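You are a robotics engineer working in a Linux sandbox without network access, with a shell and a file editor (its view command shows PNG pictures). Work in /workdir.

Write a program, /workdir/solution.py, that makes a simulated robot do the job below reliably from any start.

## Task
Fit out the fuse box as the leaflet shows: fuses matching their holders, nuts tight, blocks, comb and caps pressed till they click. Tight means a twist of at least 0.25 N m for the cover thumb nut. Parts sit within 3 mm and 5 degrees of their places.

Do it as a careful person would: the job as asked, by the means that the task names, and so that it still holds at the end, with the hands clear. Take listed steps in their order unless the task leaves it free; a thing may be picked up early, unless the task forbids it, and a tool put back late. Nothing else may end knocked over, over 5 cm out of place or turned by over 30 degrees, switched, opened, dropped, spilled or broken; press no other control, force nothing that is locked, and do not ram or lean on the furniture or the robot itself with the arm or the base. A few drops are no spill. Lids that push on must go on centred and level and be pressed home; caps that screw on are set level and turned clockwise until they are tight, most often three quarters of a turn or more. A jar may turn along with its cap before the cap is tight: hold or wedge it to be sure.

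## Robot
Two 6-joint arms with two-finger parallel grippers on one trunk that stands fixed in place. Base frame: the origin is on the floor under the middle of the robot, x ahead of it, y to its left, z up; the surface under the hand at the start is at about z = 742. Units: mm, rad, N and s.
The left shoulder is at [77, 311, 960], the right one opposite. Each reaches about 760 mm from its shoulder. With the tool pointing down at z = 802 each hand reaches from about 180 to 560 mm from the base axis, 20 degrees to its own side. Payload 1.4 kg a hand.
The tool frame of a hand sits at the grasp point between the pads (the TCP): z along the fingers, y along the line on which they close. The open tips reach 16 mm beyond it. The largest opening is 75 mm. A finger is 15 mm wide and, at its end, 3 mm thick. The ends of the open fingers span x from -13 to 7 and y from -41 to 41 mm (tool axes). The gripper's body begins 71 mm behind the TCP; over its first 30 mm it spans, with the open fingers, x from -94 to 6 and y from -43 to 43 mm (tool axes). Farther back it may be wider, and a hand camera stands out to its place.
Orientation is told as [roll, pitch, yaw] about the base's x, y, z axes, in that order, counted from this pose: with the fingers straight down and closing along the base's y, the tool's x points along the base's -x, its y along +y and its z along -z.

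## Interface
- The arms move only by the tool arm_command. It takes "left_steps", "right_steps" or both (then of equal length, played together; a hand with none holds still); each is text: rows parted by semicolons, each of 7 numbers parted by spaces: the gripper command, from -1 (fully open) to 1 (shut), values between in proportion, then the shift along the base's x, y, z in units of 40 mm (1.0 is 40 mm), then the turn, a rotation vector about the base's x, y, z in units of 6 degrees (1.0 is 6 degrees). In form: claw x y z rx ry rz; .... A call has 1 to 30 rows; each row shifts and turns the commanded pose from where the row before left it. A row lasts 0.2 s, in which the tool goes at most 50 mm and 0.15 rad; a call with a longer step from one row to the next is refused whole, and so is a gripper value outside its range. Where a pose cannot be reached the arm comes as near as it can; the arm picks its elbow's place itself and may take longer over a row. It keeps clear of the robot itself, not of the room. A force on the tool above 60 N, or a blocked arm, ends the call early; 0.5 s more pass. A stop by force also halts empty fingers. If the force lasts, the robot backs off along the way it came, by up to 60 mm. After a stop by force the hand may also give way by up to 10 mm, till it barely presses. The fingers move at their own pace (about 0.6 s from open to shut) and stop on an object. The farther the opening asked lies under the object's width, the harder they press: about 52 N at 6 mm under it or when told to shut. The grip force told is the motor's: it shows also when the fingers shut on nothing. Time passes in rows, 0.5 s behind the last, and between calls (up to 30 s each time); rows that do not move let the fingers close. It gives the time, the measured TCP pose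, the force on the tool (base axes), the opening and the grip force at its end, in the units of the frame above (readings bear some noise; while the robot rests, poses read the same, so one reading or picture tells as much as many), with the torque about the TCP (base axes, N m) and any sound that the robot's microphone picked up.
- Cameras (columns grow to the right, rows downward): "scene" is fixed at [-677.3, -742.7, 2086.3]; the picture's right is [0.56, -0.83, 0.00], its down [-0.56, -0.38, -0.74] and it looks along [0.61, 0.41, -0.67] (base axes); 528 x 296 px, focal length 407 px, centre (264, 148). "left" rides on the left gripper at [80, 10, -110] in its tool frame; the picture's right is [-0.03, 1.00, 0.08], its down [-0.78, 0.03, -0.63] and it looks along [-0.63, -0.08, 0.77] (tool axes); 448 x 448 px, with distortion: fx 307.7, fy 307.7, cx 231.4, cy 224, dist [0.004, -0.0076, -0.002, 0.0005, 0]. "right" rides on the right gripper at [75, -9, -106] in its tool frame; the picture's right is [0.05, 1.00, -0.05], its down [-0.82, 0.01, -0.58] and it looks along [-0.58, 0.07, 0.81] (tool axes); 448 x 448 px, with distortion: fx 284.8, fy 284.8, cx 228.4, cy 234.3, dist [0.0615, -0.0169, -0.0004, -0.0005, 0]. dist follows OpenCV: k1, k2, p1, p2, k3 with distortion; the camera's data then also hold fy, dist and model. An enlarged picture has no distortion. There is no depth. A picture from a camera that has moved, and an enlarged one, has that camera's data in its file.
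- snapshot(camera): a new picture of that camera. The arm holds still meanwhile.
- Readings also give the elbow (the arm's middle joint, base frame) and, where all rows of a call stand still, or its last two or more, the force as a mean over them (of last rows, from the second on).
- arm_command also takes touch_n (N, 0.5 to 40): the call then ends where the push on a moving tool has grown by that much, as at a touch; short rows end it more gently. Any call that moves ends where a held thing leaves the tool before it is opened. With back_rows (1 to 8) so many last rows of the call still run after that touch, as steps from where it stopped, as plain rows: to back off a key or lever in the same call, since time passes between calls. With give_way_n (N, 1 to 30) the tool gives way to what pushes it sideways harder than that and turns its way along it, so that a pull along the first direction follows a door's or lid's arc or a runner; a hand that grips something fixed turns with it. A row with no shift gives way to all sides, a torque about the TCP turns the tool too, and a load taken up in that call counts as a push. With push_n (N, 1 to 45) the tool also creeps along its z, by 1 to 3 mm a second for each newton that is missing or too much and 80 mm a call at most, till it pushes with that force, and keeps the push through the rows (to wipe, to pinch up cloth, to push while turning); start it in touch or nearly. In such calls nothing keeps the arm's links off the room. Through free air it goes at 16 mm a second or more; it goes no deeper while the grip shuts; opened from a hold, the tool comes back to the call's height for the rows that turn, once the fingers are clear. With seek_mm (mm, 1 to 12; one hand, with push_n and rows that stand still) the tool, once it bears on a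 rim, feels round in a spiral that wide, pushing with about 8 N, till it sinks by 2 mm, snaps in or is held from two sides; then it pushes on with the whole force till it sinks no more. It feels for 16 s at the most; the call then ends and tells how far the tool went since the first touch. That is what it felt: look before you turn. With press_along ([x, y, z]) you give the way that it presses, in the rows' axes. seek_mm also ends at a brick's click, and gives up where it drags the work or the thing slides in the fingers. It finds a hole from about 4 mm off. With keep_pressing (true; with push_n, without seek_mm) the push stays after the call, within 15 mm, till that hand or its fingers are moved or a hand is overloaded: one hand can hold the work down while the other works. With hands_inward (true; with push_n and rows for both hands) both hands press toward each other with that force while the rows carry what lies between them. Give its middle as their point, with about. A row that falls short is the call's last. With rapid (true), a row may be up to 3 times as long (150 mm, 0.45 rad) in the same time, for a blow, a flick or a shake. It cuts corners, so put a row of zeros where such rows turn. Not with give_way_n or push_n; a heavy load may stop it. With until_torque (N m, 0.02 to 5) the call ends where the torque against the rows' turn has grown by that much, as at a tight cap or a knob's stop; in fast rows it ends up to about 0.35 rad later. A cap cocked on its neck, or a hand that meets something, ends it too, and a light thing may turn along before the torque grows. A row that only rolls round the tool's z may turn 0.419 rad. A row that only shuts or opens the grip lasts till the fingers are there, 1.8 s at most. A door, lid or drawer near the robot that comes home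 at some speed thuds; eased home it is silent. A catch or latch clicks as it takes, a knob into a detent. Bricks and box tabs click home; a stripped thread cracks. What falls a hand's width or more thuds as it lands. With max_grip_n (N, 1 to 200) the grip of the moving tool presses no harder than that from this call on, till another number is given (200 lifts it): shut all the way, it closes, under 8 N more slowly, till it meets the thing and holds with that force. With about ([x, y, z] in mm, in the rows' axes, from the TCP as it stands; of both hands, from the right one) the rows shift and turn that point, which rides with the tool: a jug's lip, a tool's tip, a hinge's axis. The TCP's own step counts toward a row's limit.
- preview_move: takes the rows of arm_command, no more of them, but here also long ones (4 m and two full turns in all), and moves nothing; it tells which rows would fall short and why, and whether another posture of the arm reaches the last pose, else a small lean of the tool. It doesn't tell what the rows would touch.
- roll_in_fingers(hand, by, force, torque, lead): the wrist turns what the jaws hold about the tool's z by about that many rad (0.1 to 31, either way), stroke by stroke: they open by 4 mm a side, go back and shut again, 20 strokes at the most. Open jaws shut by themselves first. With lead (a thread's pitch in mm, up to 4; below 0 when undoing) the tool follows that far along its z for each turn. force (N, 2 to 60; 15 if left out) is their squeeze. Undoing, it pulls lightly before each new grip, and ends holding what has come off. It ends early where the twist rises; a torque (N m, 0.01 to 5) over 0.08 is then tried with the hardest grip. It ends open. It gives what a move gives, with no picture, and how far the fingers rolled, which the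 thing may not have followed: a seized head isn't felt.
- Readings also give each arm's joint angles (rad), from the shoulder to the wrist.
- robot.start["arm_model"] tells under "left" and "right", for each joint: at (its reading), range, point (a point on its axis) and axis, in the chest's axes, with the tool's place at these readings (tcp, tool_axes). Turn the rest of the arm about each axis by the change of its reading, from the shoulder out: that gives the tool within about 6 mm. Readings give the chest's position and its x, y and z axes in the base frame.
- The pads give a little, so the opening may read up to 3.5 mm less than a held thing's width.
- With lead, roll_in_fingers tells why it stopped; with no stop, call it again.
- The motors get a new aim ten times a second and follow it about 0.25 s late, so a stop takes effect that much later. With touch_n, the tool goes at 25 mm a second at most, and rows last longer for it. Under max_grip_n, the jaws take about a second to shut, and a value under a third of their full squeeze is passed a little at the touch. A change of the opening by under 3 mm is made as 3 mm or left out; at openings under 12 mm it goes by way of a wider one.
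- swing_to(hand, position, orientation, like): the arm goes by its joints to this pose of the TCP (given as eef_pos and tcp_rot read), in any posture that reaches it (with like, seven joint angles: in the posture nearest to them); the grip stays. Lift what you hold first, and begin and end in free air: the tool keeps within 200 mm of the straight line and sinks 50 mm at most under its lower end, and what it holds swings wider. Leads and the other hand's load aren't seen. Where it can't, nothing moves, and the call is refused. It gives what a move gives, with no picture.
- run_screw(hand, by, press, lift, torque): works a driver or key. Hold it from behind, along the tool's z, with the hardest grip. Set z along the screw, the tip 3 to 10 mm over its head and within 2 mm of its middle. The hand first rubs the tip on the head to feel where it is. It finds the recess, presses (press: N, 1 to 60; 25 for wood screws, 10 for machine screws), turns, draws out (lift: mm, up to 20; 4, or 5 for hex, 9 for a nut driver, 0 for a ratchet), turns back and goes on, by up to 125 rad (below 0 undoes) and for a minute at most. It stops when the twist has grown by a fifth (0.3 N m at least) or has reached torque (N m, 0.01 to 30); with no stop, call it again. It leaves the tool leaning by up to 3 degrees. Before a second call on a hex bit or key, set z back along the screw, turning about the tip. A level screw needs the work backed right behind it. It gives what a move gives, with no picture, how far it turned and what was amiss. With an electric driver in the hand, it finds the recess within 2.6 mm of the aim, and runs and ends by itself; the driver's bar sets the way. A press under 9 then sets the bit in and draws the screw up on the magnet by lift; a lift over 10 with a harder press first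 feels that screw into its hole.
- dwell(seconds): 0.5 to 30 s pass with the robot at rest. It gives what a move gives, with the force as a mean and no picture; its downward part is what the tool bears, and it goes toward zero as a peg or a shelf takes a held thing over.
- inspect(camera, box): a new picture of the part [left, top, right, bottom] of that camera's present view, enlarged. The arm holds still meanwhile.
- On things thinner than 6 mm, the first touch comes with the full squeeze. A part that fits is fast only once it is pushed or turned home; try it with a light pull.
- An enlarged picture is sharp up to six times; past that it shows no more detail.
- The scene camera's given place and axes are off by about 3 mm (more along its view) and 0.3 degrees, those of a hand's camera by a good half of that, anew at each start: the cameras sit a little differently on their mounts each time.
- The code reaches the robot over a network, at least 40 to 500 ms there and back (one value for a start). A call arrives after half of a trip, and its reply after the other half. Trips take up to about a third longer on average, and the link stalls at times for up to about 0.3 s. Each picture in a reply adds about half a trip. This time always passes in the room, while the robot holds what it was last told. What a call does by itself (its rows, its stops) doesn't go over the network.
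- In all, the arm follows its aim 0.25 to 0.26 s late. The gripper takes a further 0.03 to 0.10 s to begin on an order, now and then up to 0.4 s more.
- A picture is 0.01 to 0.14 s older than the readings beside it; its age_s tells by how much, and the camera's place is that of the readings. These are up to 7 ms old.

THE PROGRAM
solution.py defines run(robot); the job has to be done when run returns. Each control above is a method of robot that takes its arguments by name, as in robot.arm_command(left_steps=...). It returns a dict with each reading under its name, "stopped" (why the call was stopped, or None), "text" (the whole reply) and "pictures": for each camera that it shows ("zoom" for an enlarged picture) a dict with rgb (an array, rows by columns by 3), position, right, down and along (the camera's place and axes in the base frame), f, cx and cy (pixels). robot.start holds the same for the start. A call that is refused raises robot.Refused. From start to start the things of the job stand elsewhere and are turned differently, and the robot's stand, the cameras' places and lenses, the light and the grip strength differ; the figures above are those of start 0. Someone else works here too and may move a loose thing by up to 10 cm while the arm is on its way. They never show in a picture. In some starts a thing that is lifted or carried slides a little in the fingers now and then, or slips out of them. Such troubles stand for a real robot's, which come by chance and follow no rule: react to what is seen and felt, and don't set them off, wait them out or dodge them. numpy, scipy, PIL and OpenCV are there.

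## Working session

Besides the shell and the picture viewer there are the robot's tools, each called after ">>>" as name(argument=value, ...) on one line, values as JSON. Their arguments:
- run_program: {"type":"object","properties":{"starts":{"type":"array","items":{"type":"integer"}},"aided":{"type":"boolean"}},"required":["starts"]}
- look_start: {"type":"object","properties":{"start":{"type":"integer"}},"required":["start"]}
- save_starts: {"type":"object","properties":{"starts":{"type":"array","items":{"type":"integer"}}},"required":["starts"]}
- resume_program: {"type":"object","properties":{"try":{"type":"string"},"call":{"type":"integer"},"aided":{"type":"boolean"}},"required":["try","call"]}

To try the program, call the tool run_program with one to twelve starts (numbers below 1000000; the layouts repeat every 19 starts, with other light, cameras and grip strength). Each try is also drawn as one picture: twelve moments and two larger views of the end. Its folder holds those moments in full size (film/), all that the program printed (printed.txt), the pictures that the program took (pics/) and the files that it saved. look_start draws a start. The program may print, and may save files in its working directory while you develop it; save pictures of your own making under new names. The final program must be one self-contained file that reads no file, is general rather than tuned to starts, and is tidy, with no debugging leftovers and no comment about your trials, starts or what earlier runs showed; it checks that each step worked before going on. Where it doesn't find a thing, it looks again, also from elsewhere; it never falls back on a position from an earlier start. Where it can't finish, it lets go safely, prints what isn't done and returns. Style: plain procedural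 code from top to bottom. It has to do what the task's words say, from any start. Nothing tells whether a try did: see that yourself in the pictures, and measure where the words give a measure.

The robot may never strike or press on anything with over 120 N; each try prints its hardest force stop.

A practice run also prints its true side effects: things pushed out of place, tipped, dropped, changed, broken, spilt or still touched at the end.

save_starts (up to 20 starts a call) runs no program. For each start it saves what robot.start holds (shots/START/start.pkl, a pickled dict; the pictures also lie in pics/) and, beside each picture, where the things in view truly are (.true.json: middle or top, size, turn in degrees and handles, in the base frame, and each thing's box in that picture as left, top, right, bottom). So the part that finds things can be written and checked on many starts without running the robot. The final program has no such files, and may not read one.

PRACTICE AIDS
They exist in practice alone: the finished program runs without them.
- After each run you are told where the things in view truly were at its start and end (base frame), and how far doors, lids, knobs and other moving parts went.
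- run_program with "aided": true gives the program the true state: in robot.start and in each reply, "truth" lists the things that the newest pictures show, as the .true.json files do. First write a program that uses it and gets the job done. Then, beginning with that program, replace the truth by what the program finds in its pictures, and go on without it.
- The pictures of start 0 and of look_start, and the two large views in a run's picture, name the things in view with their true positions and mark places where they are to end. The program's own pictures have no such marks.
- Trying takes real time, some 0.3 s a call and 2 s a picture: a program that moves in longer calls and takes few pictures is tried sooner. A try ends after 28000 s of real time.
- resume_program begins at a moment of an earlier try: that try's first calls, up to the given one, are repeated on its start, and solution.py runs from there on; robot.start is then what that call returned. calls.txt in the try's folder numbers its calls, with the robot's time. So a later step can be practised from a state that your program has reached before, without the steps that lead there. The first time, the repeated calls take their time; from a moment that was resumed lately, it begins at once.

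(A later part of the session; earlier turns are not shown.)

```bash
cd /workdir && cat src/j_hands.py src/f_move.py
```

```text
# ---------------------------------------------------------------------------
# Picking up, putting down, handing over and dragging
# ---------------------------------------------------------------------------
IN_HAND_SPREAD = (2, 3, 2, 2, 1, 2)


def way_up(world, arm, T, straight):
    """Poses from T up till the hand is clear. Past the straight part it tips outward, which keeps it within reach."""
    heights = np.array([0, straight, *np.arange(straight + 15, 140, 15)])
    tipping = np.cross(unit((T[:3, 3] - arm_base(arm.hand)) * (1, 1, 0)), EZ)
    poses = pose(rot(tipping, np.maximum(heights - straight, 0) / 450) @ T[:3, :3], T[:3, 3] + np.outer(heights, EZ))
    q, room = joints_for(arm, poses)
    free = clearance(arm, q, max(arm.gap, arm.opening), surroundings(world, arm.held), HAND_BALL, load=load_of(arm)) > 5
    last = np.append(free & (heights > 35), True).argmax()
    return poses[(np.arange(len(poses)) <= last) & ((room > 0.01) | (heights == 0))]


def come_over(world, arm, T, straight=12):
    """Bring the hand over the pose T. Returns the way down, which ends the straight part above it."""
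    park(world, other_arm(world, arm))
    way = way_up(world, arm, T, straight)[::-1]
    if len(way) < 2:
        raise Trouble(f"that is out of the {arm.hand} arm's reach")
    travel(world, arm, joints_for(arm, way[0])[0])
    settle(world, arm, way[0], 2)
    return way[:-1]


def withdraw(world, arm, straight=12):
    way = way_up(world, arm, tool_pose(arm), straight)[1:]
    if len(way):
        steer(world, arm, way, 0.35)


def close_on(world, arm, thing, grip, width):
    set_opening(world, arm, 0, max_grip_n=25 if thing.kind == "fuse" else 200)
    log(thing, 'closed', arm.gap, width, difference(thing.T @ grip, tool_pose(arm)) / (DEG, DEG, DEG, 1, 1, 1))
    thing.grips_tried.append(grip)
    if not np.clip((0.7 - abs(tool_pose(arm)[2, 1])) * width, 2, max(width - 4.5, 2)) < arm.gap < width + 2.5:
        thing.ends_known = False
        raise Trouble(f"the fingers closed to {arm.gap:.1f} mm, not on the {name_of(thing)}")
    return nudged(grip, difference(thing.T @ grip, tool_pose(arm)) * (0, 1, 0, 1, 0, 1))


def let_go(world, arm, spare):
    arm.held = None
    set_opening(world, arm, arm.gap + 2 + spare)


def check_grip(world, arm):
    """See how the held thing sits in the fingers; it may have tipped or swung between them."""
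    thing, solids, others = arm.held, solids_of(arm.held), bodies_of(world, arm.held)
    look, pads = [close_up(world, arm, corners_at(thing, thing.T), 15)], tool_pose(arm) @ shift(PAD_Z * EZ)
    best = fit_widely(look, solids, thing.T, others, IN_HAND_SPREAD, (6, 3, 1.5, 1), pads)
    for angle, axis in itertools.product((12, -12, 22, -22, 32, -32), (EX, EY)):
        if best.support < 0.55:
            swung = pads @ spin(axis, angle * DEG) @ inverse(pads) @ thing.T
            fit = fit_edges(look, solids, swung, others, IN_HAND_SPREAD, (6, 3, 1.5, 1), pads)
            best = fit if fit.support > best.support + 0.1 else best
    log(thing, 'in hand', best.support, difference(arm.grasp, inverse(best.T) @ tool_pose(arm)) / (DEG, DEG, DEG, 1, 1, 1), draw=(look, solids, best.T))
    if best.support > 0.5:
        arm.grasp, thing.T = inverse(best.T) @ tool_pose(arm), best.T


def pick_up(world, thing, leg):
    """Take the thing from where it lies. Returns False if a last look shows that it lies otherwise than planned."""
    arm, maps, (straight, spare) = leg.arm, surroundings(world), way_out(world, thing)
    arm.opening = min(leg.width + 35, FULL_OPENING)
    way = come_over(world, arm, leg.start @ leg.grip, straight)
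    examine(world, arm, thing, leg.start)
    if thing.T is None or length(difference(leg.start, thing.T) * (60, 60, 60, 1, 1, 1)) > 8:
        return False
    q, way = joints_for(arm, thing.T @ leg.grip)[0], thing.T @ inverse(leg.start) @ way
    spare = max([spare] + [s for s in (12, 20) if clearance(arm, q, leg.width + s, maps, EASY) > 0])
    set_opening(world, arm, leg.width + spare)
    steer(world, arm, way)
    settle(world, arm, way[-1], 1.2)
    if q[2] < STRETCHED:
        look = [close_up(world, arm, corners_at(thing, thing.T), 15)]
        fit = fit_edges(look, solids_of(thing), thing.T, bodies_of(world, thing), (0.5, 0.5, 1, 4, 4, 2), (6, 3, 1.5, 1))
        log(thing, 'again', q[2], fit.support, centre_of(thing, fit.T) - centre_of(thing), draw=(look, solids_of(thing), fit.T))
        thing.T = fit.T if fit.support > 0.55 else thing.T
    settle(world, arm, thing.T @ leg.grip, 0.8, 4)
    arm.rest = rests_of(world, thing)[0]
    arm.grasp, arm.held = close_on(world, arm, thing, leg.grip, leg.width), thing
    withdraw(world, arm, straight)
    check_grip(world, arm)
    return True


def put_down(world, arm, place):
    thing = arm.held
    come_over(world, arm, place @ arm.grasp)
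    check_grip(world, arm)
    T = place @ arm.grasp
    steer(world, arm, way_up(world, arm, T, 12)[:0:-1])
    settle(world, arm, shift(5 * EZ) @ T, 1.2)
    steer(world, arm, [shift(-2 * EZ) @ T], 0.1)
    let_go(world, arm, 10)
    thing.T = laid_flat(world, thing, thing.T)
    withdraw(world, arm)
    set_opening(world, arm, arm.gap + 25)
    examine(world, arm, thing, thing.T)
    if thing.T is not None and thing.kind in BLOCKS and not thing.ends_known:
        confirm(world, thing, thing.T)


def put_aside(world, arm):
    """Put down what the hand holds, however it holds it: in a way that it can rest or, failing that, as it hangs."""
    thing, k, maps = arm.held, HANDS.index(arm.hand), surroundings(world, arm.held, world.reserved)
    rests = [arm.rest, *resting_poses(thing.kind, solids_of(thing))]
    places, puts = stations(world, thing, rests, grip_table([(arm.grasp, arm.gap, 0)]), maps, HANDY_PLACES)
    hanging = pose(TOOL_DOWN, free_spots(world, thing, maps, HANDY_PLACES)[k]) @ inverse(arm.grasp)
    hanging[2, 3] += max(world.table_z - corners_at(thing, hanging)[:, 2].min(), 20)
    put_down(world, arm, places[puts[:, k].argmin()] if puts[:, k].min() < np.inf else hanging)


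def hand_over(world, giver, leg):
    thing, taker = giver.held, other_arm(world, giver)
    travel(world, giver, joints_for(giver, leg.start @ giver.grasp)[0])
    check_grip(world, giver)
    taker.opening = leg.width + 14
    travel(world, taker, joints_for(taker, thing.T @ leg.grip @ shift(-40 * EZ))[0])
    looks = [close_up(world, arm, apply(thing.T, corners_of(solids_of(thing)))) for arm in (taker, giver)]
    fit = fit_edges(looks, solids_of(thing), thing.T, [], [3] * 6, (6, 3, 2))
    log(thing, 'offered', fit.support, difference(thing.T, fit.T) / (DEG, DEG, DEG, 1, 1, 1), draw=(looks, solids_of(thing), fit.T))
    thing.T = fit_edges(looks[:1], solids_of(thing), fit.T, [], [0.7] * 6, (2, 1)).T
    offset = inverse(tool_pose(giver)) @ thing.T
    giver.grasp = inverse(offset)
    for back, tolerance in ((18, 1.2), (0, 0.7)):
        settle(world, taker, thing.T @ leg.grip @ shift(-back * EZ), tolerance)
    taker.grasp = close_on(world, taker, thing, leg.grip, leg.width)
    taker.held, taker.rest = thing, np.eye(4)
    let_go(world, giver, 8)
    steer(world, giver, tool_pose(giver) @ shift(np.outer((-15, -30, -45), EZ)))
    park(world, giver)
    check_grip(world, taker)


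def drag_start(world, thing, move, points, opening):
    """An arm and its pose to slide the thing from: the fingertips hook behind it, as near to one of the points as they can."""
    step = 180 if opening else 15
    turns = np.array(list(itertools.product(range(0, 360, step), range(0, 71, 5), range(0, 360, step)))) * DEG
    frames = spin(EZ, math.atan2(move[1], move[0])) @ pose(Rotation.from_euler("ZYZ", turns).as_matrix() @ TOOL_DOWN)
    before, after, best = surroundings(world), surroundings(world, thing), (np.inf, None, None)
    for point, arm in itertools.product(points, world.arms):
        T = shift(point) @ frames @ shift(-14 * EZ)
        T = T[arm_joints(arm.hand, T)[1] > -0.05]
        tips = apply(T, gripper_balls(opening)[0])
        rise, *hooks = (np.maximum(0.1 - headroom(before[TIGHT], tips + far * unit(move)), 0) for far in range(0, 17, 4))
        hook = np.max(hooks, 0) - rise
        if (hook > 3).any():
            T = shift(spaced(0 * move, move, 10)[:, None] + np.outer(rise[hook > 3], EZ)) @ T[hook > 3]
            q, room = joints_for(arm, T)
            free = (clearance(arm, q[0], opening, before) > -1) & (clearance(arm, q, opening, after).min(0) > 0)
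            costs = np.where(free, strain(room.min(0)) + 3 * T[0, :, 2, 2] + 0.3 * rise[hook > 3], np.inf)
            if costs.min() < best[0]:
                best = costs.min(), arm, T[0, costs.argmin()]
    return best[1:]


def drag(world, arm, start, move, opening, push):
    """Lead the fingertips along a move in steps, with a level force that grows for as long as they fall behind."""
    arm.opening, way, force, goal = opening, unit(move), -push * EZ, start
    steer(world, arm, come_over(world, arm, start))
    settle(world, arm, shift(4 * EZ) @ start, 1.2, 4)
    steer(world, arm, [start], 0.1, push)
    for _ in range(int(length(move) / 12) + 12):
        done, behind = (apply(a, PAD_Z * EZ) - apply(b, PAD_Z * EZ) for a, b in ((tool_pose(arm), start), (goal, tool_pose(arm))))
        force = np.maximum(force + 0.2 * behind * (1, 1, not push), (-np.inf, -np.inf, -4))
        log(None, 'dragged', done, force, arm.force)
        if done @ way > length(move) - 3 or length(force) > 24:
            break
        goal = shift(min(done @ way + 12, length(move)) * way) @ start
        play(world, arm, [joints_for(arm, goal)[0] + arm.bias + spring_leads(arm, goal)[0] @ force], 0.2)
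    steer(world, arm, [shift(3 * EZ - 3 * way) @ tool_pose(arm)])
    withdraw(world, arm)


# ---------------------------------------------------------------------------
# Moving and looking
# ---------------------------------------------------------------------------
FULL_OPENING, PAD_Z = 75.0, 10.0


class Trouble(Exception):
    """A step did not work; the text says what was seen or felt."""


def listen(world, reply):
    """A click while a part is being seated tells that it is home, a pop that it has come off again."""
    if world.seating and world.seating.kind in CLICKING:
        clicked = "click" in reply["text"] or "snap" in reply["text"]
        world.seating.fast = (world.seating.fast or clicked) and "pop" not in reply["text"]


def take_in(world, reply):
    for arm in world.arms:
        arm.q = arm_joints(arm.hand, read_pose(reply, arm.hand))[0]
        arm.gap = reply[arm.hand + "_finger_gap"]
        arm.force = np.array(reply.get(arm.hand + "_mean force", reply[arm.hand + "_contact_force"]))
        arm.torque = np.array(reply[arm.hand + "_ft_torque"])
        if arm.held:
            arm.held.T = tool_pose(arm) @ inverse(arm.grasp)
            arm.held.last_seen = centre_of(arm.held)
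    log_reply(reply)
    listen(world, reply)


def other_arm(world, arm):
    return world.arms[arm is world.arms[0]]


def tool_pose(arm):
    return true_tool(arm.hand, arm.errors, arm.q)


def joint_path(hand, start, end, pace=1.0):
    """The joints after each row of an even move; pace 1 is as fast as rows may go."""
    poses = arm_chain(hand, np.linspace(start, end, 21))[0]
    steps = difference(poses[:-1], poses[1:])
    rows = 20 * max(length(steps[:, :3]).max() / 0.145, length(steps[:, 3:]).max() / 45) / pace
    return list(np.linspace(start, end, int(rows) + 2)[1:])


def play(world, arm, stops, pace=1.0, still=0, **options):
    """Command the arm through these joint settings, with the fingers told to go to arm.opening."""
    path = [arm.command]
    for q in stops:
        path += joint_path(arm.hand, path[-1], np.clip(q, JOINT_LOW + 0.005, JOINT_HIGH - 0.005), pace)
    path += path[-1:] * still
    for first in range(0, len(path) - 1, 30):
        part = np.array(path[first:first + 31])
        T = arm_chain(arm.hand, part)[0]
        rows = np.column_stack([np.full(len(T) - 1, 1 - 2 * arm.opening / FULL_OPENING), np.diff(T[:, :3, 3], axis=0) / 40,
                                rotvec(T[1:, :3, :3] @ T[:-1, :3, :3].swapaxes(1, 2)) / (6 * DEG)])
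        text = ";".join(" ".join(f"{value:.5f}" for value in row) for row in rows)
        reply = world.robot.arm_command(**{arm.hand + "_steps": text}, **options)
        take_in(world, reply)
        arm.command = part[-1]
        if reply["stopped"] or "out of reach" in reply["text"]:
            take_in(world, world.robot.dwell(seconds=1))
            arm.command, arm.bias = arm.q, 0.0
            raise Trouble(reply["stopped"] or "the arm did not get there")


def spring_leads(arm, T):
    """How far the joints' commands must run ahead per newton that the pads exert, and how far that turns the command."""
    _, points, axes = arm_chain(arm.hand, arm_joints(arm.hand, T)[0])
    leads = 1e-3 * np.cross(axes, apply(T, PAD_Z * EZ) - points) / JOINT_STIFFNESS[:, None]
    return leads, axes.T @ leads


def push_lead(arm, T, push):
    """The lead for a push down. It slants a little where the command would else turn so far that the arm counts as blocked."""
    leads, turns = spring_leads(arm, T)
    excess = max(push - 28 * DEG / length(turns[:, 2]), 0) * turns[:, 2]
    return leads @ np.append(np.linalg.pinv(turns[:, :2]) @ excess, -push)


def steer(world, arm, poses, pace=0.3, push=0.0, **options):
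    """Lead the tool through these poses. The command runs ahead by what the joints' friction holds back."""
    q, room = joints_for(arm, np.array(poses))
    if room.min() < 0:
        raise Trouble(f"that is out of the {arm.hand} arm's reach")
    lag = JOINT_LAG * np.clip(np.diff([arm.q, *q], axis=0) / 0.002, -1, 1)
    play(world, arm, q + arm.bias + ([push_lead(arm, T, push) for T in poses] if push else lag), pace, **options)


def settle(world, arm, T, tolerance, tries=6, point=PAD_Z * EZ):
    """Bring the tool to T in free air, till this point of it is no more than the tolerance off sideways."""
    goal = joints_for(arm, T)[0]
    for k in range(tries):
        off, command = apply(tool_pose(arm), point) - apply(T, point), arm.command + 0.8 * (goal - arm.q)
        if length(off * (1, 1, 0.4)) < tolerance and length(difference(tool_pose(arm), T)[:3]) < 0.02:
            break
        if k == 0 and np.abs(goal - arm.q).max() > 0.02:
            steer(world, arm, [T])
        elif length(difference(*arm_chain(arm.hand, np.array([arm.q, command]))[0])[3:]) < 20:
            play(world, arm, [command], 0.3)
        else:
            break
        lead = arm.command - arm.q
        arm.bias = np.clip(arm.bias, lead - 1.4 * JOINT_LAG, lead + 1.4 * JOINT_LAG)
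    world.settled.append((k, round(float(length(off * (1, 1, 0.4))), 1)))  # dev


def set_opening(world, arm, opening, **options):
    arm.opening = min(max(opening, 0.0), FULL_OPENING)
    play(world, arm, [], still=2, **options)


def hand_body(arm):
    """What a hand hides from the other hand's camera."""
    x, y, z = arm.mount[:3, 3]
    behind = [rod(-44, 0, 42, (-215, -100), "black", 0), cuboid((0, x + 25), (y - 20, y + 20), (z - 35, z + 15), "black", 0)]
    return gripper_shape(round(arm.gap)) + behind, tool_pose(arm)


def picture(world, arm, box=(0, 0, 448, 448)):
    reply = world.robot.inspect(camera=arm.hand, box=[int(v) for v in box])
    listen(world, reply)
    shot = reply["pictures"]["zoom"]
    camera, (solids, T) = true_camera(arm, arm.errors, arm.q), hand_body(other_arm(world, arm))
    riders = [(gripper_shape(round(arm.gap)), inverse(tool_pose(arm)) @ camera), (solids, inverse(T) @ camera)]
    return Record(image=cv2.GaussianBlur(shot["rgb"], (0, 0), 0.7), f=shot["f"], arm=arm, q=arm.q,
                  centre=np.array([shot["cx"], shot["cy"]]) - 0.5, camera=camera,
                  riders=[(solids, inverse(P)) for solids, P in riders if unit(inverse(P)[:3, 3])[2] > 0.5])


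def close_up(world, arm, points, margin=10):
    """An enlarged picture of these points, with a margin in mm."""
    seen = apply(inverse(true_camera(arm, arm.errors, arm.q)), points)
    at = project(arm.lens, seen).clip(0, 448)
    side = np.clip(np.ptp(at, axis=0).max() + 2 * margin * arm.lens.f / max(seen[:, 2].mean(), 50), 90, 448)
    corner = np.clip((at.min(0) + at.max(0) - side) / 2, 0, 448 - side).astype(int)
    return picture(world, arm, (*corner, *(corner + int(side))))


def new_world(robot):
    world = Record(robot=robot, arms=[], things=[], table_z=740.0, size=1.0, seating=None, unexplored=UNEXPLORED, reserved=[])
    for hand in HANDS:
        shot = robot.start["pictures"][hand]
        u, _, v = np.linalg.svd(np.stack([shot["right"], shot["down"], shot["along"]], 1))
        start = read_pose(robot.start, hand)
        world.arms.append(Record(
            hand=hand, errors=np.zeros(len(ERROR_SPREAD)), mount=inverse(start) @ pose(u @ v, shot["position"]),
            lens=Record(f=shot["f"], centre=np.array([shot["cx"], shot["cy"]])),
            command=arm_joints(hand, start)[0], bias=0.0, opening=FULL_OPENING, held=None))
    kit = ([("box", None), ("leaflet", None), ("cover", None), ("rack", None)] + [("holder", c) for c in COLOURS]
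           + [("isolator", None), ("comb", None)] + [("fuse", c) for c in COLOURS] + [("cap", None)] * 4 + [("nut", None)] * 2)
    world.things = [Record(kind=kind, colour=colour, size=1.0, T=None, ends_known=False, last_seen=np.zeros(3),
                           grips_tried=[], fast=False, seat=None, number=k) for k, (kind, colour) in enumerate(kit)]
    world.box, world.leaflet = world.things[:2]
    world.settled = []  # dev
    take_in(world, robot.start)
    return world
```

```bash
cd /workdir && cat src/i_plan.py
```

```text
# ---------------------------------------------------------------------------
# Planning: which hand takes a part, by which grip, and where it is put down or handed over on the way
# ---------------------------------------------------------------------------
BLOCK_Z = 24.5
# With the elbow bent less than this (rad), the readings tell the hand's place only roughly
STRETCHED = 0.95
HANDY_PLACES, REGRIP_PLACES = ((360, 380), (360, -380)), ((330, 0), (380, 300), (380, -300))
# How far a part goes straight down onto its seat, and how far the hand may lean there (degrees)
STRAIGHT = {"isolator": 21, "holder": 21, "comb": 12, "cover": 21, "nut": 18, "fuse": 28, "cap": 18}
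MOST_LEAN = {"isolator": 32, "holder": 32, "comb": 42, "cover": 52, "nut": 42, "fuse": 52, "cap": 42}


def seat_of(world, thing, place):
    """The pose in the box's frame of a part in this slot (from the isolator's, which is 0) or on this side."""
    x = SLOT_EDGES[place:place + 2].mean() if thing.kind != "nut" else STUD_X * place
    return shift(world.size * np.array({
        "comb": (4.1, TERMINAL_Y, BLOCK_Z + SHOULDER_Z - 8.6), "cover": (0, 0, RIM_Z), "nut": (x, 0, RIM_Z + COVER_Z),
        "fuse": (x, 0, BLOCK_Z + SHOULDER_Z), "cap": (x, 0, BLOCK_Z + NOSE_Z)}.get(thing.kind, (x, 0, BLOCK_Z))))


def grip_table(rows):
    return Record(T=np.reshape([row[0] for row in rows], (-1, 4, 4)), width=np.array([row[1] for row in rows]),
                  cost=np.array([row[2] for row in rows]))


def pinch_poses(point, axis):
    """The tool's poses all round that close along this axis with the pads on this point."""
    z = rot(axis, np.arange(0, 360, 5) * DEG) @ np.roll(axis, 1)
    return np.concatenate([pose(np.stack([np.cross(y, z), y + 0 * z, z], -1), point - PAD_Z * z) for y in (axis, -axis)])


def low_poses(point, axis, up):
    """Pinches of a thin thing that touches the table at this point: however they lean, the fingers end just over the table."""
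    T = pinch_poses(point, axis)
    T = T[T[:, :3, 2] @ up < -0.7]
    return shift(np.outer(1.8 - ((apply(T, gripper_balls(0)[0]) - point) @ up).min(1), up)) @ T


def bar_grips(size):
    """Grips on the bar of a comb that lies on its side, with one finger midway between two pins."""
    grips = []
    for x, up in itertools.product((np.mean(COMB_PINS[:2]), np.mean(COMB_PINS[3:])), (EY, -EY)):
        for T in low_poses(size * ((x, 0, 11.55) - 5 * up), EZ, up):
            T = shift(spaced(-8 * EX, 8 * EX, 0.5)) @ T
            across, _, along = apply(inverse(T), size * np.outer(COMB_PINS, EX)).T
            room = np.max([along - 16, across - 7, 0.62 * (finger_back(along) - across)], 0).min(0) - 2 * size
            if room.max() > 1.5:
                grips.append((T[room.argmax()], 5.9 * size, 1 + 12 / room.max() ** 2))
    return grips


@functools.lru_cache(None)
def grips_of(kind, size):
    """The ways to hold a kind of thing: the tool's pose in the thing's frame, the width held, and a cost.
    Only those that cost less than 1 serve for seating it."""
    half = 17.8 if kind == "isolator" else 10.8
    pinches = {
        "cover": [((x, -45.85, 40), EY, 14.9, abs(x) / 50) for x in (0, -25, 25)]
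                 + [((x, 0, 27), EX, 39.2, 12) for x in (-82.4, 82.4)] + [((0, 42.45, 27), EY, 39.2, 6)],
        "comb": [((0, y, 21.5), EX, 24, abs(y) / 3) for y in (0, -3.5, 3.5)] + [((0, 0, 22.5), EY, 9.6, 0)],
        "fuse": [((x, 0, 33), EY, 10, abs(x) / 7) for x in (0, -3.5, 3.5)],
        "cap": [((0, 0, 14), EY, 18.8, 0)] + [((x, 0, z), EY, 18.8, 1) for x in (-2, 2) for z in (7, 16)],
        "nut": [((0, 0, z), EY, 24.6, cost) for z, cost in ((11, 0), (13.5, 1), (2.5, 1))],
    }.get(kind, [((x, 0, 44), EY, 44, abs(x) / 20) for x in (0, -4, 4)]
          + [((0, y, z), EX, 2 * half, 1) for y, z in ((0, 40), (-30, 18), (30, 18))]
          + [((0, y, 14.9), EZ, SHOULDER_Z, 1) for y in (-35, 35)])
    grips = [(T, size * width, cost) for point, axis, width, cost in pinches for T in pinch_poses(size * np.array(point), axis)]
    if kind == "fuse":
        grips += [(T, 10 * size, 1) for T in low_poses(size * np.array([5, 0, 31]), EY, -EX)]
    return grip_table(grips + (bar_grips(size) if kind == "comb" else []))


def alike_poses(thing, T):
    """Groups of poses that a round thing's symmetry makes the same as T; those in a group differ only in heading."""
    if thing.kind not in ROUND:
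        return [T[None]]
    end_over_end = shift(2 * middle_of(solids_of(thing)) * EZ) @ spin(EY, math.pi)
    if abs(T[2, 2]) > 0.5:
        return [T @ spin(EZ, np.arange(0, 360, 15) * DEG)]
    return [T[None], (T @ end_over_end)[None]][:1 + (thing.kind == "fuse")]


def slanted_grips(world, thing):
    """Grips with one finger lower than the other. They reach farther, but serve only to bring a thing nearer."""
    grips, found = grips_of(thing.kind, thing.size), []
    height = np.ptp(apply(thing.T, corners_of(solids_of(thing)))[:, 2])
    for T, width in zip(thing.T @ grips.T, grips.width):
        for slant in np.array([-35, -25, -15, 15, 25, 35]) * DEG if T[2, 2] < -0.55 else ():
            slanted = T @ shift(14 * EZ) @ spin(EX, slant) @ shift(-14 * EZ)
            across = round(width + 0.5 * height * abs(slant))
            tips = apply(slanted, gripper_balls(across + 7)[0][:12])[:, 2]
            if 1.3 + (across + 7 + width) / 2 * abs(slanted[2, 1]) < 0.65 * height:
                slanted[2, 3] += world.table_z + max(1.3 - tips.min(), height - 9 - tips.reshape(2, -1).min(1).max())
                found.append((inverse(thing.T) @ slanted, across, 3 + 8 * abs(slant)))
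    return grip_table(found)


def grip_costs(world, thing, poses, grips, maps, straight=12, spare=7):
    """What each grip of each arm costs (endless if it can't be had) at poses that differ only in heading and place."""
    costs = np.full((len(poses), 2, len(grips.T)), np.inf)
    alone = height_maps(world.table_z, [(solids_of(thing), poses[0])])
    lean = np.arccos(-(poses[0] @ grips.T)[:, 2, 2].clip(-1, 1))
    for (k, arm), width in itertools.product(enumerate(world.arms), np.unique(grips.width[lean < 70 * DEG])):
        which = np.flatnonzero((lean < 70 * DEG) & (grips.width == width))
        tips, body = (apply(poses[0] @ grips.T[which], balls) for balls in hand_balls(arm, width + 7))
        which = which[(headroom(alone[TIGHT], tips) > 0) & (headroom(alone[HAND_BALL], body) > 0)]
        rows, columns = np.nonzero(arm_joints(arm.hand, poses[:, None] @ grips.T[which])[1] > -0.1)
        if len(rows):
            q, room = joints_for(arm, poses[rows] @ grips.T[which[columns]])
            room = np.minimum(room, arm_joints(arm.hand, shift(straight * EZ) @ arm_chain(arm.hand, q)[0])[1])
            cost = strain(room) + 30 * np.maximum(STRETCHED - q[:, 2], 0) ** 2
            cramped = (clearance(arm, q, width + 12, maps, EASY) < 1) & (cost < np.inf)
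            if cramped.any():
                cost[cramped] += np.where(clearance(arm, q[cramped], width + spare, maps) < 0, np.inf, 0.5)
            pads = apply(poses[rows] @ grips.T[which[columns]], gripper_balls(round(width - 3))[0])
            costs[rows, k, which[columns]] = np.where(headroom(maps[TIGHT], pads) < -0.5, np.inf, cost)
    return costs + 0.8 * lean ** 2 + 0.3 * grips.cost


def seat_costs(world, thing, seat):
    """The poses on a seat, and the costs of the grips there."""
    poses, grips = alike_poses(thing, world.box.T @ seat)[0], grips_of(thing.kind, thing.size)
    costs = grip_costs(world, thing, poses, grips, surroundings(world, thing), STRAIGHT[thing.kind] + 5, 3)
    lean = np.arccos(-grips.T[:, 2, 2].clip(-1, 1)) / (MOST_LEAN[thing.kind] * DEG)
    return poses, costs + np.where((lean < 1) & (grips.cost < 1), 1.5 * lean ** 2, np.inf)


def free_spots(world, thing, maps, wishes):
    """For each wished place, a spot on the table near it that has room for the thing and the fingers."""
    room = 10 * ndimage.distance_transform_edt(maps[HAND_BALL][::10, ::10] < 10 * (world.table_z + HAND_BALL + 2))
    room -= length(np.ptp(corners_of(solids_of(thing))[:, :2], axis=0)) / 2
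    places = MAP_CORNER + 10 * np.stack(np.indices(room.shape)[::-1], -1)
    scores = [np.where(room > 0, np.minimum(room, 45), -1e4) - 0.2 * length(places - wish) for wish in wishes]
    return [(*places.reshape(-1, 2)[score.argmax()], world.table_z) for score in scores]


def rests_of(world, thing, may_turn=True):
    """How the thing can be put down: as it lies or, with a sure grip, nearer to upright.
    Caps and nuts are too low for a full quarter turn, so they are let go a little tilted."""
    solids, rests = solids_of(thing), [shift(-np.append(centre_of(thing)[:2], world.table_z)) @ laid_flat(world, thing, thing.T)]
    for rest in resting_poses(thing.kind, solids) if may_turn else ():
        if rest[2, 2] > rests[0][2, 2] + 0.5:
            rests += [set_on_level(solids, spin(EY, tilt * DEG) @ rest) for tilt in ((-10, 10) if thing.kind in ("cap", "nut") else (0,))]
    return rests


def stations(world, thing, rests, grips, maps, wishes):
    """Poses in which the thing can be put down near these places, and the costs of the grips there."""
    places = shift(free_spots(world, thing, maps, wishes))[:, None] @ spin(EZ, np.arange(0, 360, 20) * DEG)
    groups = [places.reshape(-1, 4, 4) @ rest for rest in rests]
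    return np.concatenate(groups), np.concatenate([grip_costs(world, thing, g, grips, maps, 25) for g in groups])


def handovers(world, grips, to_go):
    """For each grip of each arm: the cost onward if the other hand takes the thing over, in what pose and by which grip."""
    turns = np.array(list(itertools.product(range(0, 360, 20), (-35, 0, 35), range(-90, 91, 30)))) * DEG
    poses = pose(Rotation.from_euler("ZYX", turns).as_matrix(), (380, 0, world.table_z + 190))
    T = poses[:, None] @ grips.T
    efforts = [np.where((T[..., 2, 2] < -0.25) & (SIDE[hand] * apply(T, WRIST_IN_TOOL)[..., 1] > 70),
                        strain(arm_joints(hand, np.stack([T, T @ shift(-50 * EZ)]))[1].min(0) - 0.15), np.inf) for hand in HANDS]
    costs, meetings = np.full(to_go.shape, np.inf), {}
    for k, (giver, taker) in enumerate((world.arms, world.arms[::-1])):
        for taken in np.argsort(to_go[1 - k])[:min(12, np.isfinite(to_go[1 - k]).sum())]:
            clouds = [cKDTree(apply(grips.T[taken], balls)) for balls in hand_balls(taker, grips.width[taken] + 14)]
            both = efforts[k] + efforts[1 - k][:, taken, None] + to_go[1 - k, taken] + 2
            for given in np.flatnonzero(both.min(0) < costs[k]):
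                room = min(cloud.query(apply(grips.T[given], balls))[0].min() - radius - other_radius
                           for balls, radius in zip(hand_balls(giver, grips.width[given] + 10), (2, HAND_BALL))
                           for cloud, other_radius in zip(clouds, (2, HAND_BALL)))
                if room > 1 and both[:, given].min() + 6 / room < costs[k, given]:
                    costs[k, given] = both[:, given].min() + 6 / room
                    meetings[k, given] = poses[both[:, given].argmin()], taken
    return costs, meetings


def way_out(world, thing):
    """How far a part must come straight up from where it is, and how little wider than it the fingers may open."""
    return (12, 7) if on_table(world, thing, thing.T) else (STRAIGHT[thing.kind] + 5, 4)


def pick_costs(world, thing, grips, also=()):
    """The poses that the thing may be taken to have, and the costs of the grips; those like earlier ones cost more."""
    maps, groups = surroundings(world, thing, also), alike_poses(thing, thing.T)
    costs = np.concatenate([grip_costs(world, thing, g, grips, maps, *way_out(world, thing)) for g in groups])
    for tried in thing.grips_tried:
        costs += 0.5 * ((grips.T[:, :3, :3] * tried[:3, :3]).sum((1, 2)) > 2.9)
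    return np.concatenate(groups), costs


def best_leg(world, grips, starts, picks, to_go):
    """The start of the cheapest way: its pose, arm and grip."""
    start, k, grip = np.unravel_index((picks + to_go).argmin(), picks.shape)
    return Record(start=starts[start], arm=world.arms[k], index=(k, grip), grip=grips.T[grip], width=grips.width[grip],
                  cost=(picks + to_go).min(), end=None, taken=None)


def leg_to_seat(world, thing, seat):
    """The next leg of a part's way: to its seat, to the other hand, or to a place on the table to be gripped anew."""
    grips = grips_of(thing.kind, thing.size)
    (starts, picks), (seats, mounts) = pick_costs(world, thing, grips), seat_costs(world, thing, seat)
    finish = mounts.min(0)
    leg = best_leg(world, grips, starts, picks, finish)
    if leg.cost > 2.5 + picks.min():
        places, puts = stations(world, thing, rests_of(world, thing), grips, surroundings(world, thing), REGRIP_PLACES)
        handed, meetings = handovers(world, grips, finish) if thing.kind == "comb" else (finish, {})
        to_go = np.minimum(finish, handed)
        for _ in range(4):
            by_table = puts + (puts + to_go).min((1, 2), keepdims=True) + 1.5
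            to_go = np.minimum(to_go, by_table.min(0))
        leg = best_leg(world, grips, starts, picks, to_go)
        if to_go[leg.index] < min(finish[leg.index], handed[leg.index]):
            leg.end = places[by_table[(..., *leg.index)].argmin()]
        elif to_go[leg.index] < finish[leg.index]:
            meeting, taken = meetings[leg.index]
            leg.taken = Record(start=meeting, grip=grips.T[taken], width=grips.width[taken])
            leg.index = 1 - leg.index[0], taken
    leg.seat = inverse(world.box.T) @ seats[mounts[(..., *leg.index)].argmin()]
    return leg


def leg_aside(world, thing, grips):
    """A leg to a handy place on the table, where the thing should stand upright if that is easily done."""
    starts, picks = pick_costs(world, thing, grips)
    rests = rests_of(world, thing, grips is grips_of(thing.kind, thing.size))
    places, puts = stations(world, thing, rests, grips, surroundings(world, thing, world.reserved), HANDY_PLACES)
    puts += 2 * (places[:, 2, 2, None, None] < 0.5)
    leg = best_leg(world, grips, starts, picks, puts.min(0))
    leg.end = places[puts[(..., *leg.index)].argmin()]
    return leg
```

```bash
cd /workdir && cat src/k_mount.py
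```

```text
# ---------------------------------------------------------------------------
# Seating a part, with the other hand's camera watching from the side
# ---------------------------------------------------------------------------
# A part that sinks to within this height of its seat under a light push has found its way in
ENTERED = {"isolator": 6.5, "holder": 6.5, "comb": 7, "cover": 3, "nut": 7.5, "fuse": 8, "cap": 10}
# After each look: how far aside, and towards where (degrees), a part that bears on the rim of its seat is tried next
PECKS = ((1.2, (0, 120, 240)), (1.2, (60, 180, 300)), (2.1, (30, 150, 270)), (2.1, (90, 210, 330)))
STROKE_STEP = 7.5 * DEG


def assembly(world):
    """The box and all that is seated in it, as the solids of one body. The cover has play, so it counts for less."""
    return solids_of(world.box) + [solid(apply(t.seat, s.corners), s.paint, s.trust * (0.3 if t.kind == "cover" else 1))
                                   for t in world.things if t.seat is not None for s in solids_of(t)]


def note_box(world, T):
    world.box.T = laid_flat(world, world.box, T)
    for thing in world.things:
        if thing.seat is not None:
            thing.T = world.box.T @ thing.seat


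def find_box(world):
    """See where the box stands, though it may have been moved by a hand's width."""
    box, arm, solids = world.box, nearest_arm(world, centre_of(world.box)), assembly(world)
    moves = np.array(list(itertools.product(range(-120, 121, 12), range(-120, 121, 12), [0], range(-35, 36, 7))))
    poses, probes = box.T @ pose(rot(EZ, moves[:, 3] * DEG), moves[:, :3]), colour_probes("box", box.colour, box.size, 0)
    for direction in ((-0.6, 0, 1), (-0.6, SIDE[arm.hand], 1), (-1.5, 0, 1)):
        look_from(world, arm, [centre_of(box)], direction, 360, box)
        look = with_tints([picture(world, arm)])
        guesses = [box.T, *poses[np.argsort(-colour_scores(look[0], probes, poses)[0])[:8]]]
        fits = [fit_edges(look, solids, T, bodies_of(world, box), (0.1, 0.1, 5, 15, 15, 0.5), (12, 6, 3, 2)) for T in guesses]
        best = max(fits, key=lambda fit: fit.support)
        log(box, 'found', best.support, difference(box.T, best.T)[2:] / (DEG, 1, 1, 1), draw=(look, solids, best.T))
        if best.support > 0.5:
            return note_box(world, best.T)
    raise Trouble("not found: box")


def watch(world, arm, thing, seat):
    """Bring the other hand's camera to where it sees the part and its seat from another side than this hand's does."""
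    observer = other_arm(world, arm)
    outline = outline_points(thing)
    outline = outline[outline[:, 2] < 15]
    points = np.concatenate([apply(T, outline[::len(outline) // count]) for T, count in ((thing.T, 18), (world.box.T @ seat, 6))])
    own = unit(true_camera(arm, arm.errors, arm.q)[:3, 3] - points.mean(0))

    def dislike(directions):
        return 2 * (directions @ own) ** 2 + 3 * (directions[:, 2] - 0.55) ** 2

    observer.opening = FULL_OPENING
    travel(world, observer, viewpoint(world, observer, points, dislike, 300 if thing.kind == "cover" else 220, thing))


def measure(world, arms, thing, spread):
    """The box's pose and the part's as the first arm has them. Each camera takes its bearings from the box."""
    fixed, solids, points = assembly(world), solids_of(thing), corners_at(thing, thing.T)
    views, boxes = [], []
    for arm in arms:
        wide = close_up(world, arm, corners_at(world.box, world.box.T))
        views.append(close_up(world, arm, [*points, *(points - 15 * EZ)], 20 if thing.kind in ROUND else 15))
        boxes.append(fit_widely([wide, views[-1]], fixed, world.box.T, [(solids, thing.T)], (0.3, 0.3, 0.8, 3, 3, 1.5), (5, 2.5, 1.2)))
        views[-1].camera = boxes[0].T @ inverse(boxes[-1].T) @ wide.camera
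        views[-1].hiding = [(fixed, boxes[0].T)]  # dev
    part = fit_widely(views, solids, thing.T, [(fixed, boxes[0].T)], spread, (5, 2.5, 1.2, 0.8), tool_pose(arms[0]))
    log(thing, 'measure', *[b.support for b in boxes], *[difference(world.box.T, b.T)[2:] / (DEG, 1, 1, 1) for b in boxes], part.support, difference(thing.T, part.T) / (DEG, DEG, DEG, 1, 1, 1), draw=(views, solids, part.T))
    if max(box.support for box in boxes) < 0.35:
        raise Trouble("the box is not where it was")
    note_box(world, max(boxes, key=lambda box: box.support * box.seen).T)
    return boxes[0].T, part


def line_up(world, arms, seat, height):
    """Bring the held part this high over its seat, as seen. Returns the tool's pose with the part on the seat."""
    arm, thing = arms[0], arms[0].held
    corners = corners_of(solids_of(thing))
    foot = corners[corners[:, 2] < 12] * (thing.kind not in ROUND)
    for rounds_left in (2, 1, 0):
        box, part = measure(world, arms, thing, IN_HAND_SPREAD)
        part.T = part.T if part.support > 0.48 else thing.T
        arm.grasp = inverse(part.T) @ tool_pose(arm)
        T = box @ seat @ arm.grasp
        off = apply(part.T, foot) - apply(box @ seat, foot + height * EZ)
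        log(thing, 'off', difference(box @ seat, part.T) / (DEG, DEG, DEG, 1, 1, 1), world.settled[-1], true_off(world, thing, seat))
        if length(off * (1, 1, 0.3)).max() < 1.6 and part.T[:3, 2] @ box[:3, 2] > math.cos(2 * DEG) or not rounds_left:
            return T
        settle(world, arm, shift(height * EZ) @ T, 0.8, 5, inverse(arm.grasp)[:3, 3])


def height_over(arm, T):
    return apply(tool_pose(arm), PAD_Z * EZ)[2] - apply(T, PAD_Z * EZ)[2]


def bear_down(world, arm, T, force):
    steer(world, arm, [T], 0.2, force, still=2)


def lower(world, arm, T):
    """Lower the hand towards T till it bears lightly on something. Returns the height that is left."""
    for height in spaced(height_over(arm, T), 0, 5)[1:]:
        steer(world, arm, [shift(height * EZ) @ T], 0.06)
        log(None, 'step', (apply(tool_pose(arm), PAD_Z * EZ) - apply(T, PAD_Z * EZ)) @ world.box.T[:3, :3], height)
        if height_over(arm, T) < height + 2.5:
            arm.bias = arm.bias + 0.4 * (joints_for(arm, shift(height_over(arm, T) * EZ) @ T)[0] - arm.q)
        else:
            bear_down(world, arm, shift(height * EZ) @ T, 3)
            if height_over(arm, T) > height + 2.5:
                break
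    log(arm.held, 'lowered', (apply(tool_pose(arm), PAD_Z * EZ) - apply(T, PAD_Z * EZ)) @ world.box.T[:3, :3], arm.force)
    return height_over(arm, T)


def feel_in(world, arm, T, height, radius, angles):
    """Lower the held part into its seat; as long as it bears on the rim, lift it and try a little aside."""
    thing = arm.held
    for aside in (0 * EX, *(rot(EZ, np.multiply(angles, DEG)) @ (radius * EX))):
        over = shift(aside + height * EZ) @ T
        settle(world, arm, over, 0.5 if thing.kind in ROUND else 0.8, 6, inverse(arm.grasp)[:3, 3])
        log(thing, 'peck', aside @ world.box.T[:3, :3], world.settled[-1], true_off(world, thing, inverse(world.box.T) @ T @ inverse(arm.grasp)))
        if lower(world, arm, shift(aside) @ T) < ENTERED[thing.kind] * world.size or thing.fast:
            return True
        log(thing, 'MISS', true_off(world, thing, inverse(world.box.T) @ T @ inverse(arm.grasp)))
        steer(world, arm, [over])
    return False


def press(world, arm):
    """Push the held part down harder and harder till it clicks."""
    T = tool_pose(arm)
    for force in (10, 18, 26, 34, 41, 47, 52):
        if not arm.held.fast:
            bear_down(world, arm, T, force)
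            log(None, 'press', force, (tool_pose(arm)[:3, 3] - T[:3, 3]) @ world.box.T[:3, :3], arm.force, arm.gap)
    bear_down(world, arm, T, 2)
    return arm.held.fast


def longest_stroke(world, arm, nut):
    """The longest run of poses, clockwise and in the nut's frame, in which this arm can hold the nut."""
    grips = grips_of("nut", nut.size)
    poses = spin(EZ, -STROKE_STEP * np.arange(100)) @ grips.T[(grips.cost == 0) & (grips.T[:, 2, 2] < -0.7), None]
    q, room = joints_for(arm, nut.T @ poses)
    free = (room > 0.1) & (clearance(arm, q, grips.width[0] + 10, surroundings(world, nut)) > 0)
    runs = ndimage.find_objects(ndimage.label(free, np.outer((0, 1, 0), (1, 1, 1)))[0])
    return max((poses[run][0] for run in runs), key=lambda stroke: -stroke[:, 2, 2].sum(), default=[])


def tighten(world, nut, seat):
    """Run a nut down its stud with a grip that slips once it is down, then pull it tight with the hardest grip.
    The hand bears down on the nut meanwhile, which keeps the box from turning along."""
    nut.T = world.box.T @ seat
    arm, stroke = max(((arm, longest_stroke(world, arm, nut)) for arm in world.arms), key=lambda option: len(option[1]))
    if len(stroke) < 6:
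        raise Trouble("no hand has room to turn the nut")
    log(nut, 'stroke', arm.hand, len(stroke) * STROKE_STEP / DEG, math.acos(min(1, -stroke[0, 2, 2])) / DEG)
    arm.opening, twists = 40, [0] * 10
    come_over(world, arm, nut.T @ stroke[0], 20)
    path = measure(world, [arm], nut, [1] * 6)[0] @ seat @ stroke
    settle(world, arm, shift(20 * EZ) @ path[0], 1.2)
    for turns in np.arange(0, 14, len(stroke) * STROKE_STEP / (2 * math.pi)):
        snug = turns > 9 or max(twists[-6:]) > 0.17
        settle(world, arm, path[0], 1.5, 3)
        set_opening(world, arm, 0, max_grip_n=200 if snug else 25)
        if arm.gap < 20:
            raise Trouble("the nut is not on its stud")
        for steps in np.array_split(range(len(path)), len(path) if snug else 3):
            steer(world, arm, path[steps], 1, 18 if snug else 10, still=2)
            twists.append(arm.torque[2])
            nut.fast = snug and (twists[-1] > 0.46 or np.mean(twists[-10:]) > 0.24)
            if nut.fast or not snug and twists[-1] > 0.17:
                break
        log(nut, 'twists', turns, 100 * np.array(twists[-(steps[-1] + 1 if snug else 3):]), true_off(world, nut, seat))
        steer(world, arm, path[steps[-1:]])
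        let_go(world, arm, 10)
        if nut.fast:
            withdraw(world, arm)
            return arm
        steer(world, arm, path[steps[-1]::-1], 1)
    raise Trouble("the nut does not get tight")


def mount(world, arm, seat):
    thing, observer = arm.held, other_arm(world, arm)
    height = STRAIGHT[thing.kind] * world.size
    beside = shift(4 * (thing.kind == "holder") * EX) @ seat
    come_over(world, arm, world.box.T @ beside @ arm.grasp, height)
    box, part = measure(world, [arm], thing, IN_HAND_SPREAD)
    if part.support > 0.55:
        arm.grasp = inverse(part.T) @ tool_pose(arm)
    steer(world, arm, way_up(world, arm, box @ beside @ arm.grasp, height + 6)[:0:-1])
    world.seating = thing
    for radius, angles in PECKS:
        watch(world, arm, thing, seat)
        T = line_up(world, [arm, observer], seat, height)
        if feel_in(world, arm, T, height, radius, angles):
            park(world, observer)
            if thing.kind not in CLICKING or press(world, arm):
                break
            steer(world, arm, [shift(height * EZ) @ T])
    else:
        raise Trouble(f"the {name_of(thing)} does not go home")
    let_go(world, arm, 4 if thing.kind == "comb" else 7)
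    thing.T = world.box.T @ seat
    withdraw(world, arm)
    world.seating = None
    secure(world, arm, thing, seat)


def check_seat(world, arm, thing, seat, most_height):
    """See that a part stands square on its seat, and no higher over it than this. In doubt, look from elsewhere too."""
    best = Record(T=None, support=0.45)
    for direction in (None, (-1, 0, 0.8), (-0.5, SIDE[arm.hand], 0.8)):
        thing.T = world.box.T @ seat @ shift((most_height - 2.5) / 2 * EZ)
        if direction:
            look_from(world, arm, corners_at(thing, thing.T), direction, 220, thing)
        box, part = measure(world, [arm], thing, [2] * 6)
        off = difference(box @ seat, part.T)
        log(thing, 'SEATED?', part.support, off / (DEG, DEG, DEG, 1, 1, 1))
        square = length(off[3:5]) < 2.7 and off[5] < most_height and length(off[:2]) < 5 * DEG
        if square and part.support > (0.68 if thing.kind == "fuse" else 0.4):
            return
        best = max(best, part, key=lambda fit: fit.support)
    thing.T, thing.fast = best.T, False
    raise Trouble(f"the {name_of(thing)} is not on its seat")


def secure(world, arm, thing, seat):
    """Make sure that a part which was let go on its seat is there and fast."""
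    if thing.kind == "nut" and not thing.fast:
        check_seat(world, arm, thing, seat, ENTERED[thing.kind])
        arm = tighten(world, thing, seat)
    if not (thing.kind in CLICKING and thing.fast):
        check_seat(world, arm, thing, seat, 2.5)
        if thing.kind in CLICKING:
            raise Trouble(f"the {name_of(thing)} did not click")
    thing.seat = seat
    log(thing, 'DONE', true_off(world, thing, seat))
    note_box(world, world.box.T)
```

```bash
cd /workdir && cat tools/lg.sh; tools/lg.sh 043_start236 505 560 '.' | cut -c1-220 | head -80
```

```text
#!/bin/bash
# lg.sh RUN FROM TO [regex]
cat /workdir/runs/$1*/log.txt | awk -v a=${2:-0} -v b=${3:-99999} '($1+0>=a && $1+0<=b) || ($1+0==0 && b==99999)' | grep -E "${4:-.}" | grep -v '^    ' | cut -c1-150
505 rhold in hand .71 [0.2 0.3 0.1 -0.3 -0.1 0.4] #67
509 rhold measure .71 [-0.4 1.2 2.1 0.2] .57 [0.1 -0.3 0.0 0.1 0.0 0.1] #68
515 rhold measure .78 .81 [0.2 -0.0 -0.3 0.8] [0.2 -1.0 -1.0 -0.2] .58 [-0.2 -0.0 -0.0 0.4 -0.0 0.2] #69
515 rhold off [0.1 0.3 -0.0 2.8 -0.1 25.4] (1, 1.3) T? 
524 rhold measure .79 .80 [0.0 0.1 -0.3 1.1] [0.0 -0.0 -0.0 -0.2] .62 [0.0 0.2 -0.1 -0.2 -0.0 0.0] #70
524 rhold off [0.0 0.2 -0.2 0.7 1.1 19.0] (4, 1.0) T? 
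526 rhold peck [0.0 0.0 0.0] (2, 0.6) T? 
527  step [-0.1 0.1 14.9] 14.7 
528  step [0.2 -0.3 10.5] 9.8 
529  step [-0.2 0.1 6.3] 4.9 
530  step [-0.3 -0.5 5.4] .00 
531 rhold lowered [0.1 -0.5 4.3] [-1.6 -1.4 3.6] 
533  press 10 [0.4 -0.4 -1.6] [0.1 0.3 8.4] 41.2 
534  press 18 [1.5 -1.7 -4.5] [-0.0 -0.3 16.4] 41.2 
535  press 26 [4.8 -3.7 -9.4] [-1.0 -0.0 22.0] 41.2 
536  press 34 [5.9 -5.4 -15.9] [-1.1 -0.4 27.9] 41.2 
537  >> heard: snap stopped in row 3 (right hand): the force on the tool passed its limit at 60 N (the readings are from after the stop); the commande
538  TROUBLE stopped in row 3 (right hand): the force on the tool passed its limit at 60 N (the readings are from after the stop); the commanded pose 
549 box found .71 [-0.0 0.4 -0.6 -0.2] #71
550 rhold DONE T? 
550 ghold LEG left 3.1 table 35.0 41.5 [279 459] 
554 ghold examine .83 [279 459 753] [0.3 1.0 0.6] .70 flat #72
559 ghold closed 41.2 41.5 [-0.0 0.2 0.3 0.4 -0.5 -0.3] 
```

```bash
cd /workdir && grep -h '>>' runs/043_*/log.txt | grep -v '>> heard: snap *$' | cut -c1-420 | sort | awk '{$1="";print}' | sort | uniq -c | sort -rn | head -20
```

```text
      3  >> right hand out of reach, approached as far as the arm can: row 1 (row 1: the arm can't take that pose from this posture; short by 0.0 mm and 0.052 rad)
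      2  >> stopped in row 1 (right hand): the held thing left the tool; the commanded pose is now the measured one
      1  >> stopped in row 9 (left hand): the force on the tool passed its limit at 63 N (the readings are from after the stop); the commanded pose is now the measured one
      1  >> stopped in row 9 (left hand): the force on the tool passed its limit at 62 N (the readings are from after the stop); the commanded pose is now the measured one
      1  >> stopped in row 9 (left hand): the arm was blocked (hand on something outside); the commanded pose is now the measured one
      1  >> stopped in row 7 (right hand): the held thing left the tool; the commanded pose is now the measured one
      1  >> stopped in row 6 (right hand): the held thing left the tool; the commanded pose is now the measured one
      1  >> stopped in row 6 (left hand): the held thing left the tool; the commanded pose is now the measured one
      1  >> stopped in row 5 (right hand): the held thing left the tool; the commanded pose is now the measured one
      1  >> stopped in row 5 (left hand): the force on the tool passed its limit at 63 N (the readings are from after the stop); the commanded pose is now the measured one
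      1  >> stopped in row 5 (left hand): the arm was blocked (hand on something outside); the commanded pose is now the measured one
      1  >> stopped in row 4 (left hand): the force on the tool passed its limit at 60 N (the readings are from after the stop); the commanded pose is now the measured one
      1  >> stopped in row 3 (left hand): the force on the tool passed its limit at 61 N (the readings are from after the stop); the commanded pose is now the measured one
      1  >> stopped in row 23 (left hand): the held thing left the tool; the commanded pose is now the measured one
      1  >> stopped in row 2 (left hand): the force on the tool passed its limit at 70 N (the readings are from after the stop); the commanded pose is now the measured one
      1  >> stopped in row 13 (left hand): the held thing left the tool; the commanded pose is now the measured one
      1  >> stopped in row 11 (left hand): the held thing left the tool; the commanded pose is now the measured one
      1  >> stopped in row 10 (left hand): the held thing left the tool; the commanded pose is now the measured one
      1  >> stopped in row 10 (left hand): the arm was blocked (hand on something outside); the commanded pose is now the measured one
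      1  >> left hand out of reach, approached as far as the arm can: row 1 (row 1: the arm can't take that pose from this posture; short by 0.0 mm and 0.052 rad)
```

```bash
cd /workdir && tools/lg.sh 043_start236 835 1300 'LEG|SEAT|DONE|MISS|off|lowered|TROU|closed|again|measure|found|>>|twists|stroke|press' | cut -c1-170
```

```text
840 nut measure .84 .82 [-0.1 -0.3 0.9 -1.0] [-0.2 0.3 0.1 0.1] .75 [0.2 -1.0 -0.1 2.1 0.1 1.2] #114
840 nut off [-0.2 -0.9 0.1 3.6 -2.1 25.9] (1, 10.0) T? 
846 nut measure .81 .65 [-0.3 0.1 1.3 -0.5] [-0.2 1.6 -1.6 -0.3] .75 [-0.0 0.3 -0.4 -0.3 -0.0 -0.2] #115
846 nut off [-0.0 0.0 -0.2 1.3 -1.8 13.4] (2, 2.0) T? 
852 nut measure .81 .66 [0.1 0.3 1.4 -1.1] [0.1 1.2 -2.5 -0.3] .73 [-0.1 -0.0 -0.3 0.5 0.0 0.2] #116
852 nut off [-0.1 0.1 -0.1 -0.4 -1.5 18.1] (2, 0.5) T? 
861 nut lowered [-0.1 -0.5 5.3] [-3.6 -3.0 4.4] 
863  >> right hand out of reach, approached as far as the arm can: row 1 (row 1: the arm can't take that pose from this posture; short by 0.0 mm and 0
864  TROUBLE the arm did not get there @ fit_part deliver mount let_go set_opening play 
877 box found .64 [0.3 -0.2 -3.1 0.1] #117
881 nut measure .66 [-0.1 -0.8 1.8 -1.9] .80 [1.5 -0.6 -0.6 -0.6 2.1 2.4] #118
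881 nut SEATED? .80 [1.2 -1.1 -0.5 -0.4 0.5 6.1] 
881 nut stroke left 232.5 .00 
886 nut measure .74 [-0.1 0.6 -0.8 0.7] .54 [-0.3 0.5 0.0 -1.7 -1.2 1.9] #119
894 nut twists .00 [5.0 2.0 3.0] T? 
902 nut twists .65 [2.0 3.0 1.0] T? 
910 nut twists 1.3 [8.0 4.0 5.0] T? 
918 nut twists 1.9 [3.0 1.0 1.0] T? 
926 nut twists 2.6 [6.0 3.0 9.0] T? 
934 nut twists 3.2 [6.0 6.0 -1.0] T? 
942 nut twists 3.9 [4.0 3.0 6.0] T? 
950 nut twists 4.5 [0.0 -2.0 2.0] T? 
957 nut twists 5.2 [2.0 11.0 37] T? 
964 nut LEG left .15 seat .00 23.2 [476 97] 
1068 nut LEG left 4.8 table 17.5 23.2 [459 84] 
1148 nut LEG left .20 seat 4.1 23.2 [461 81] 
1227 nut LEG left .15 seat 2.7 23.2 [461 82] 
1239 nut closed 22.5 23.2 [0.0 0.3 -0.1 0.3 0.6 1.5] 
1246 nut measure .05 [0.6 0.7 0.3 1.2] .53 [0.2 -2.0 -0.1 -0.2 0.2 0.5] #188
1246  TROUBLE the box is not where it was @ fit_part deliver mount measure 
1259  >> stopped in row 4 (left hand): the force on the tool passed its limit at 60 N (the readings are from after the stop); the commanded pose is no
1268  >> stopped in row 9 (left hand): the force on the tool passed its limit at 62 N (the readings are from after the stop); the commanded pose is no
1271  >> heard: pop 
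1272 box found .13 [15.6 -129 -118 0.0] #191
1275 box found .04 [-14.1 -117 -36 -0.0] #192
1278 box found .08 [5.9 -119 -11.0 -0.0] #193
1278  TROUBLE not found: box @ do_job persist find_box 
1283  >> heard: snap 
1288  >> stopped in row 5 (left hand): the arm was blocked (hand on something outside); the commanded pose is now the measured one 
```

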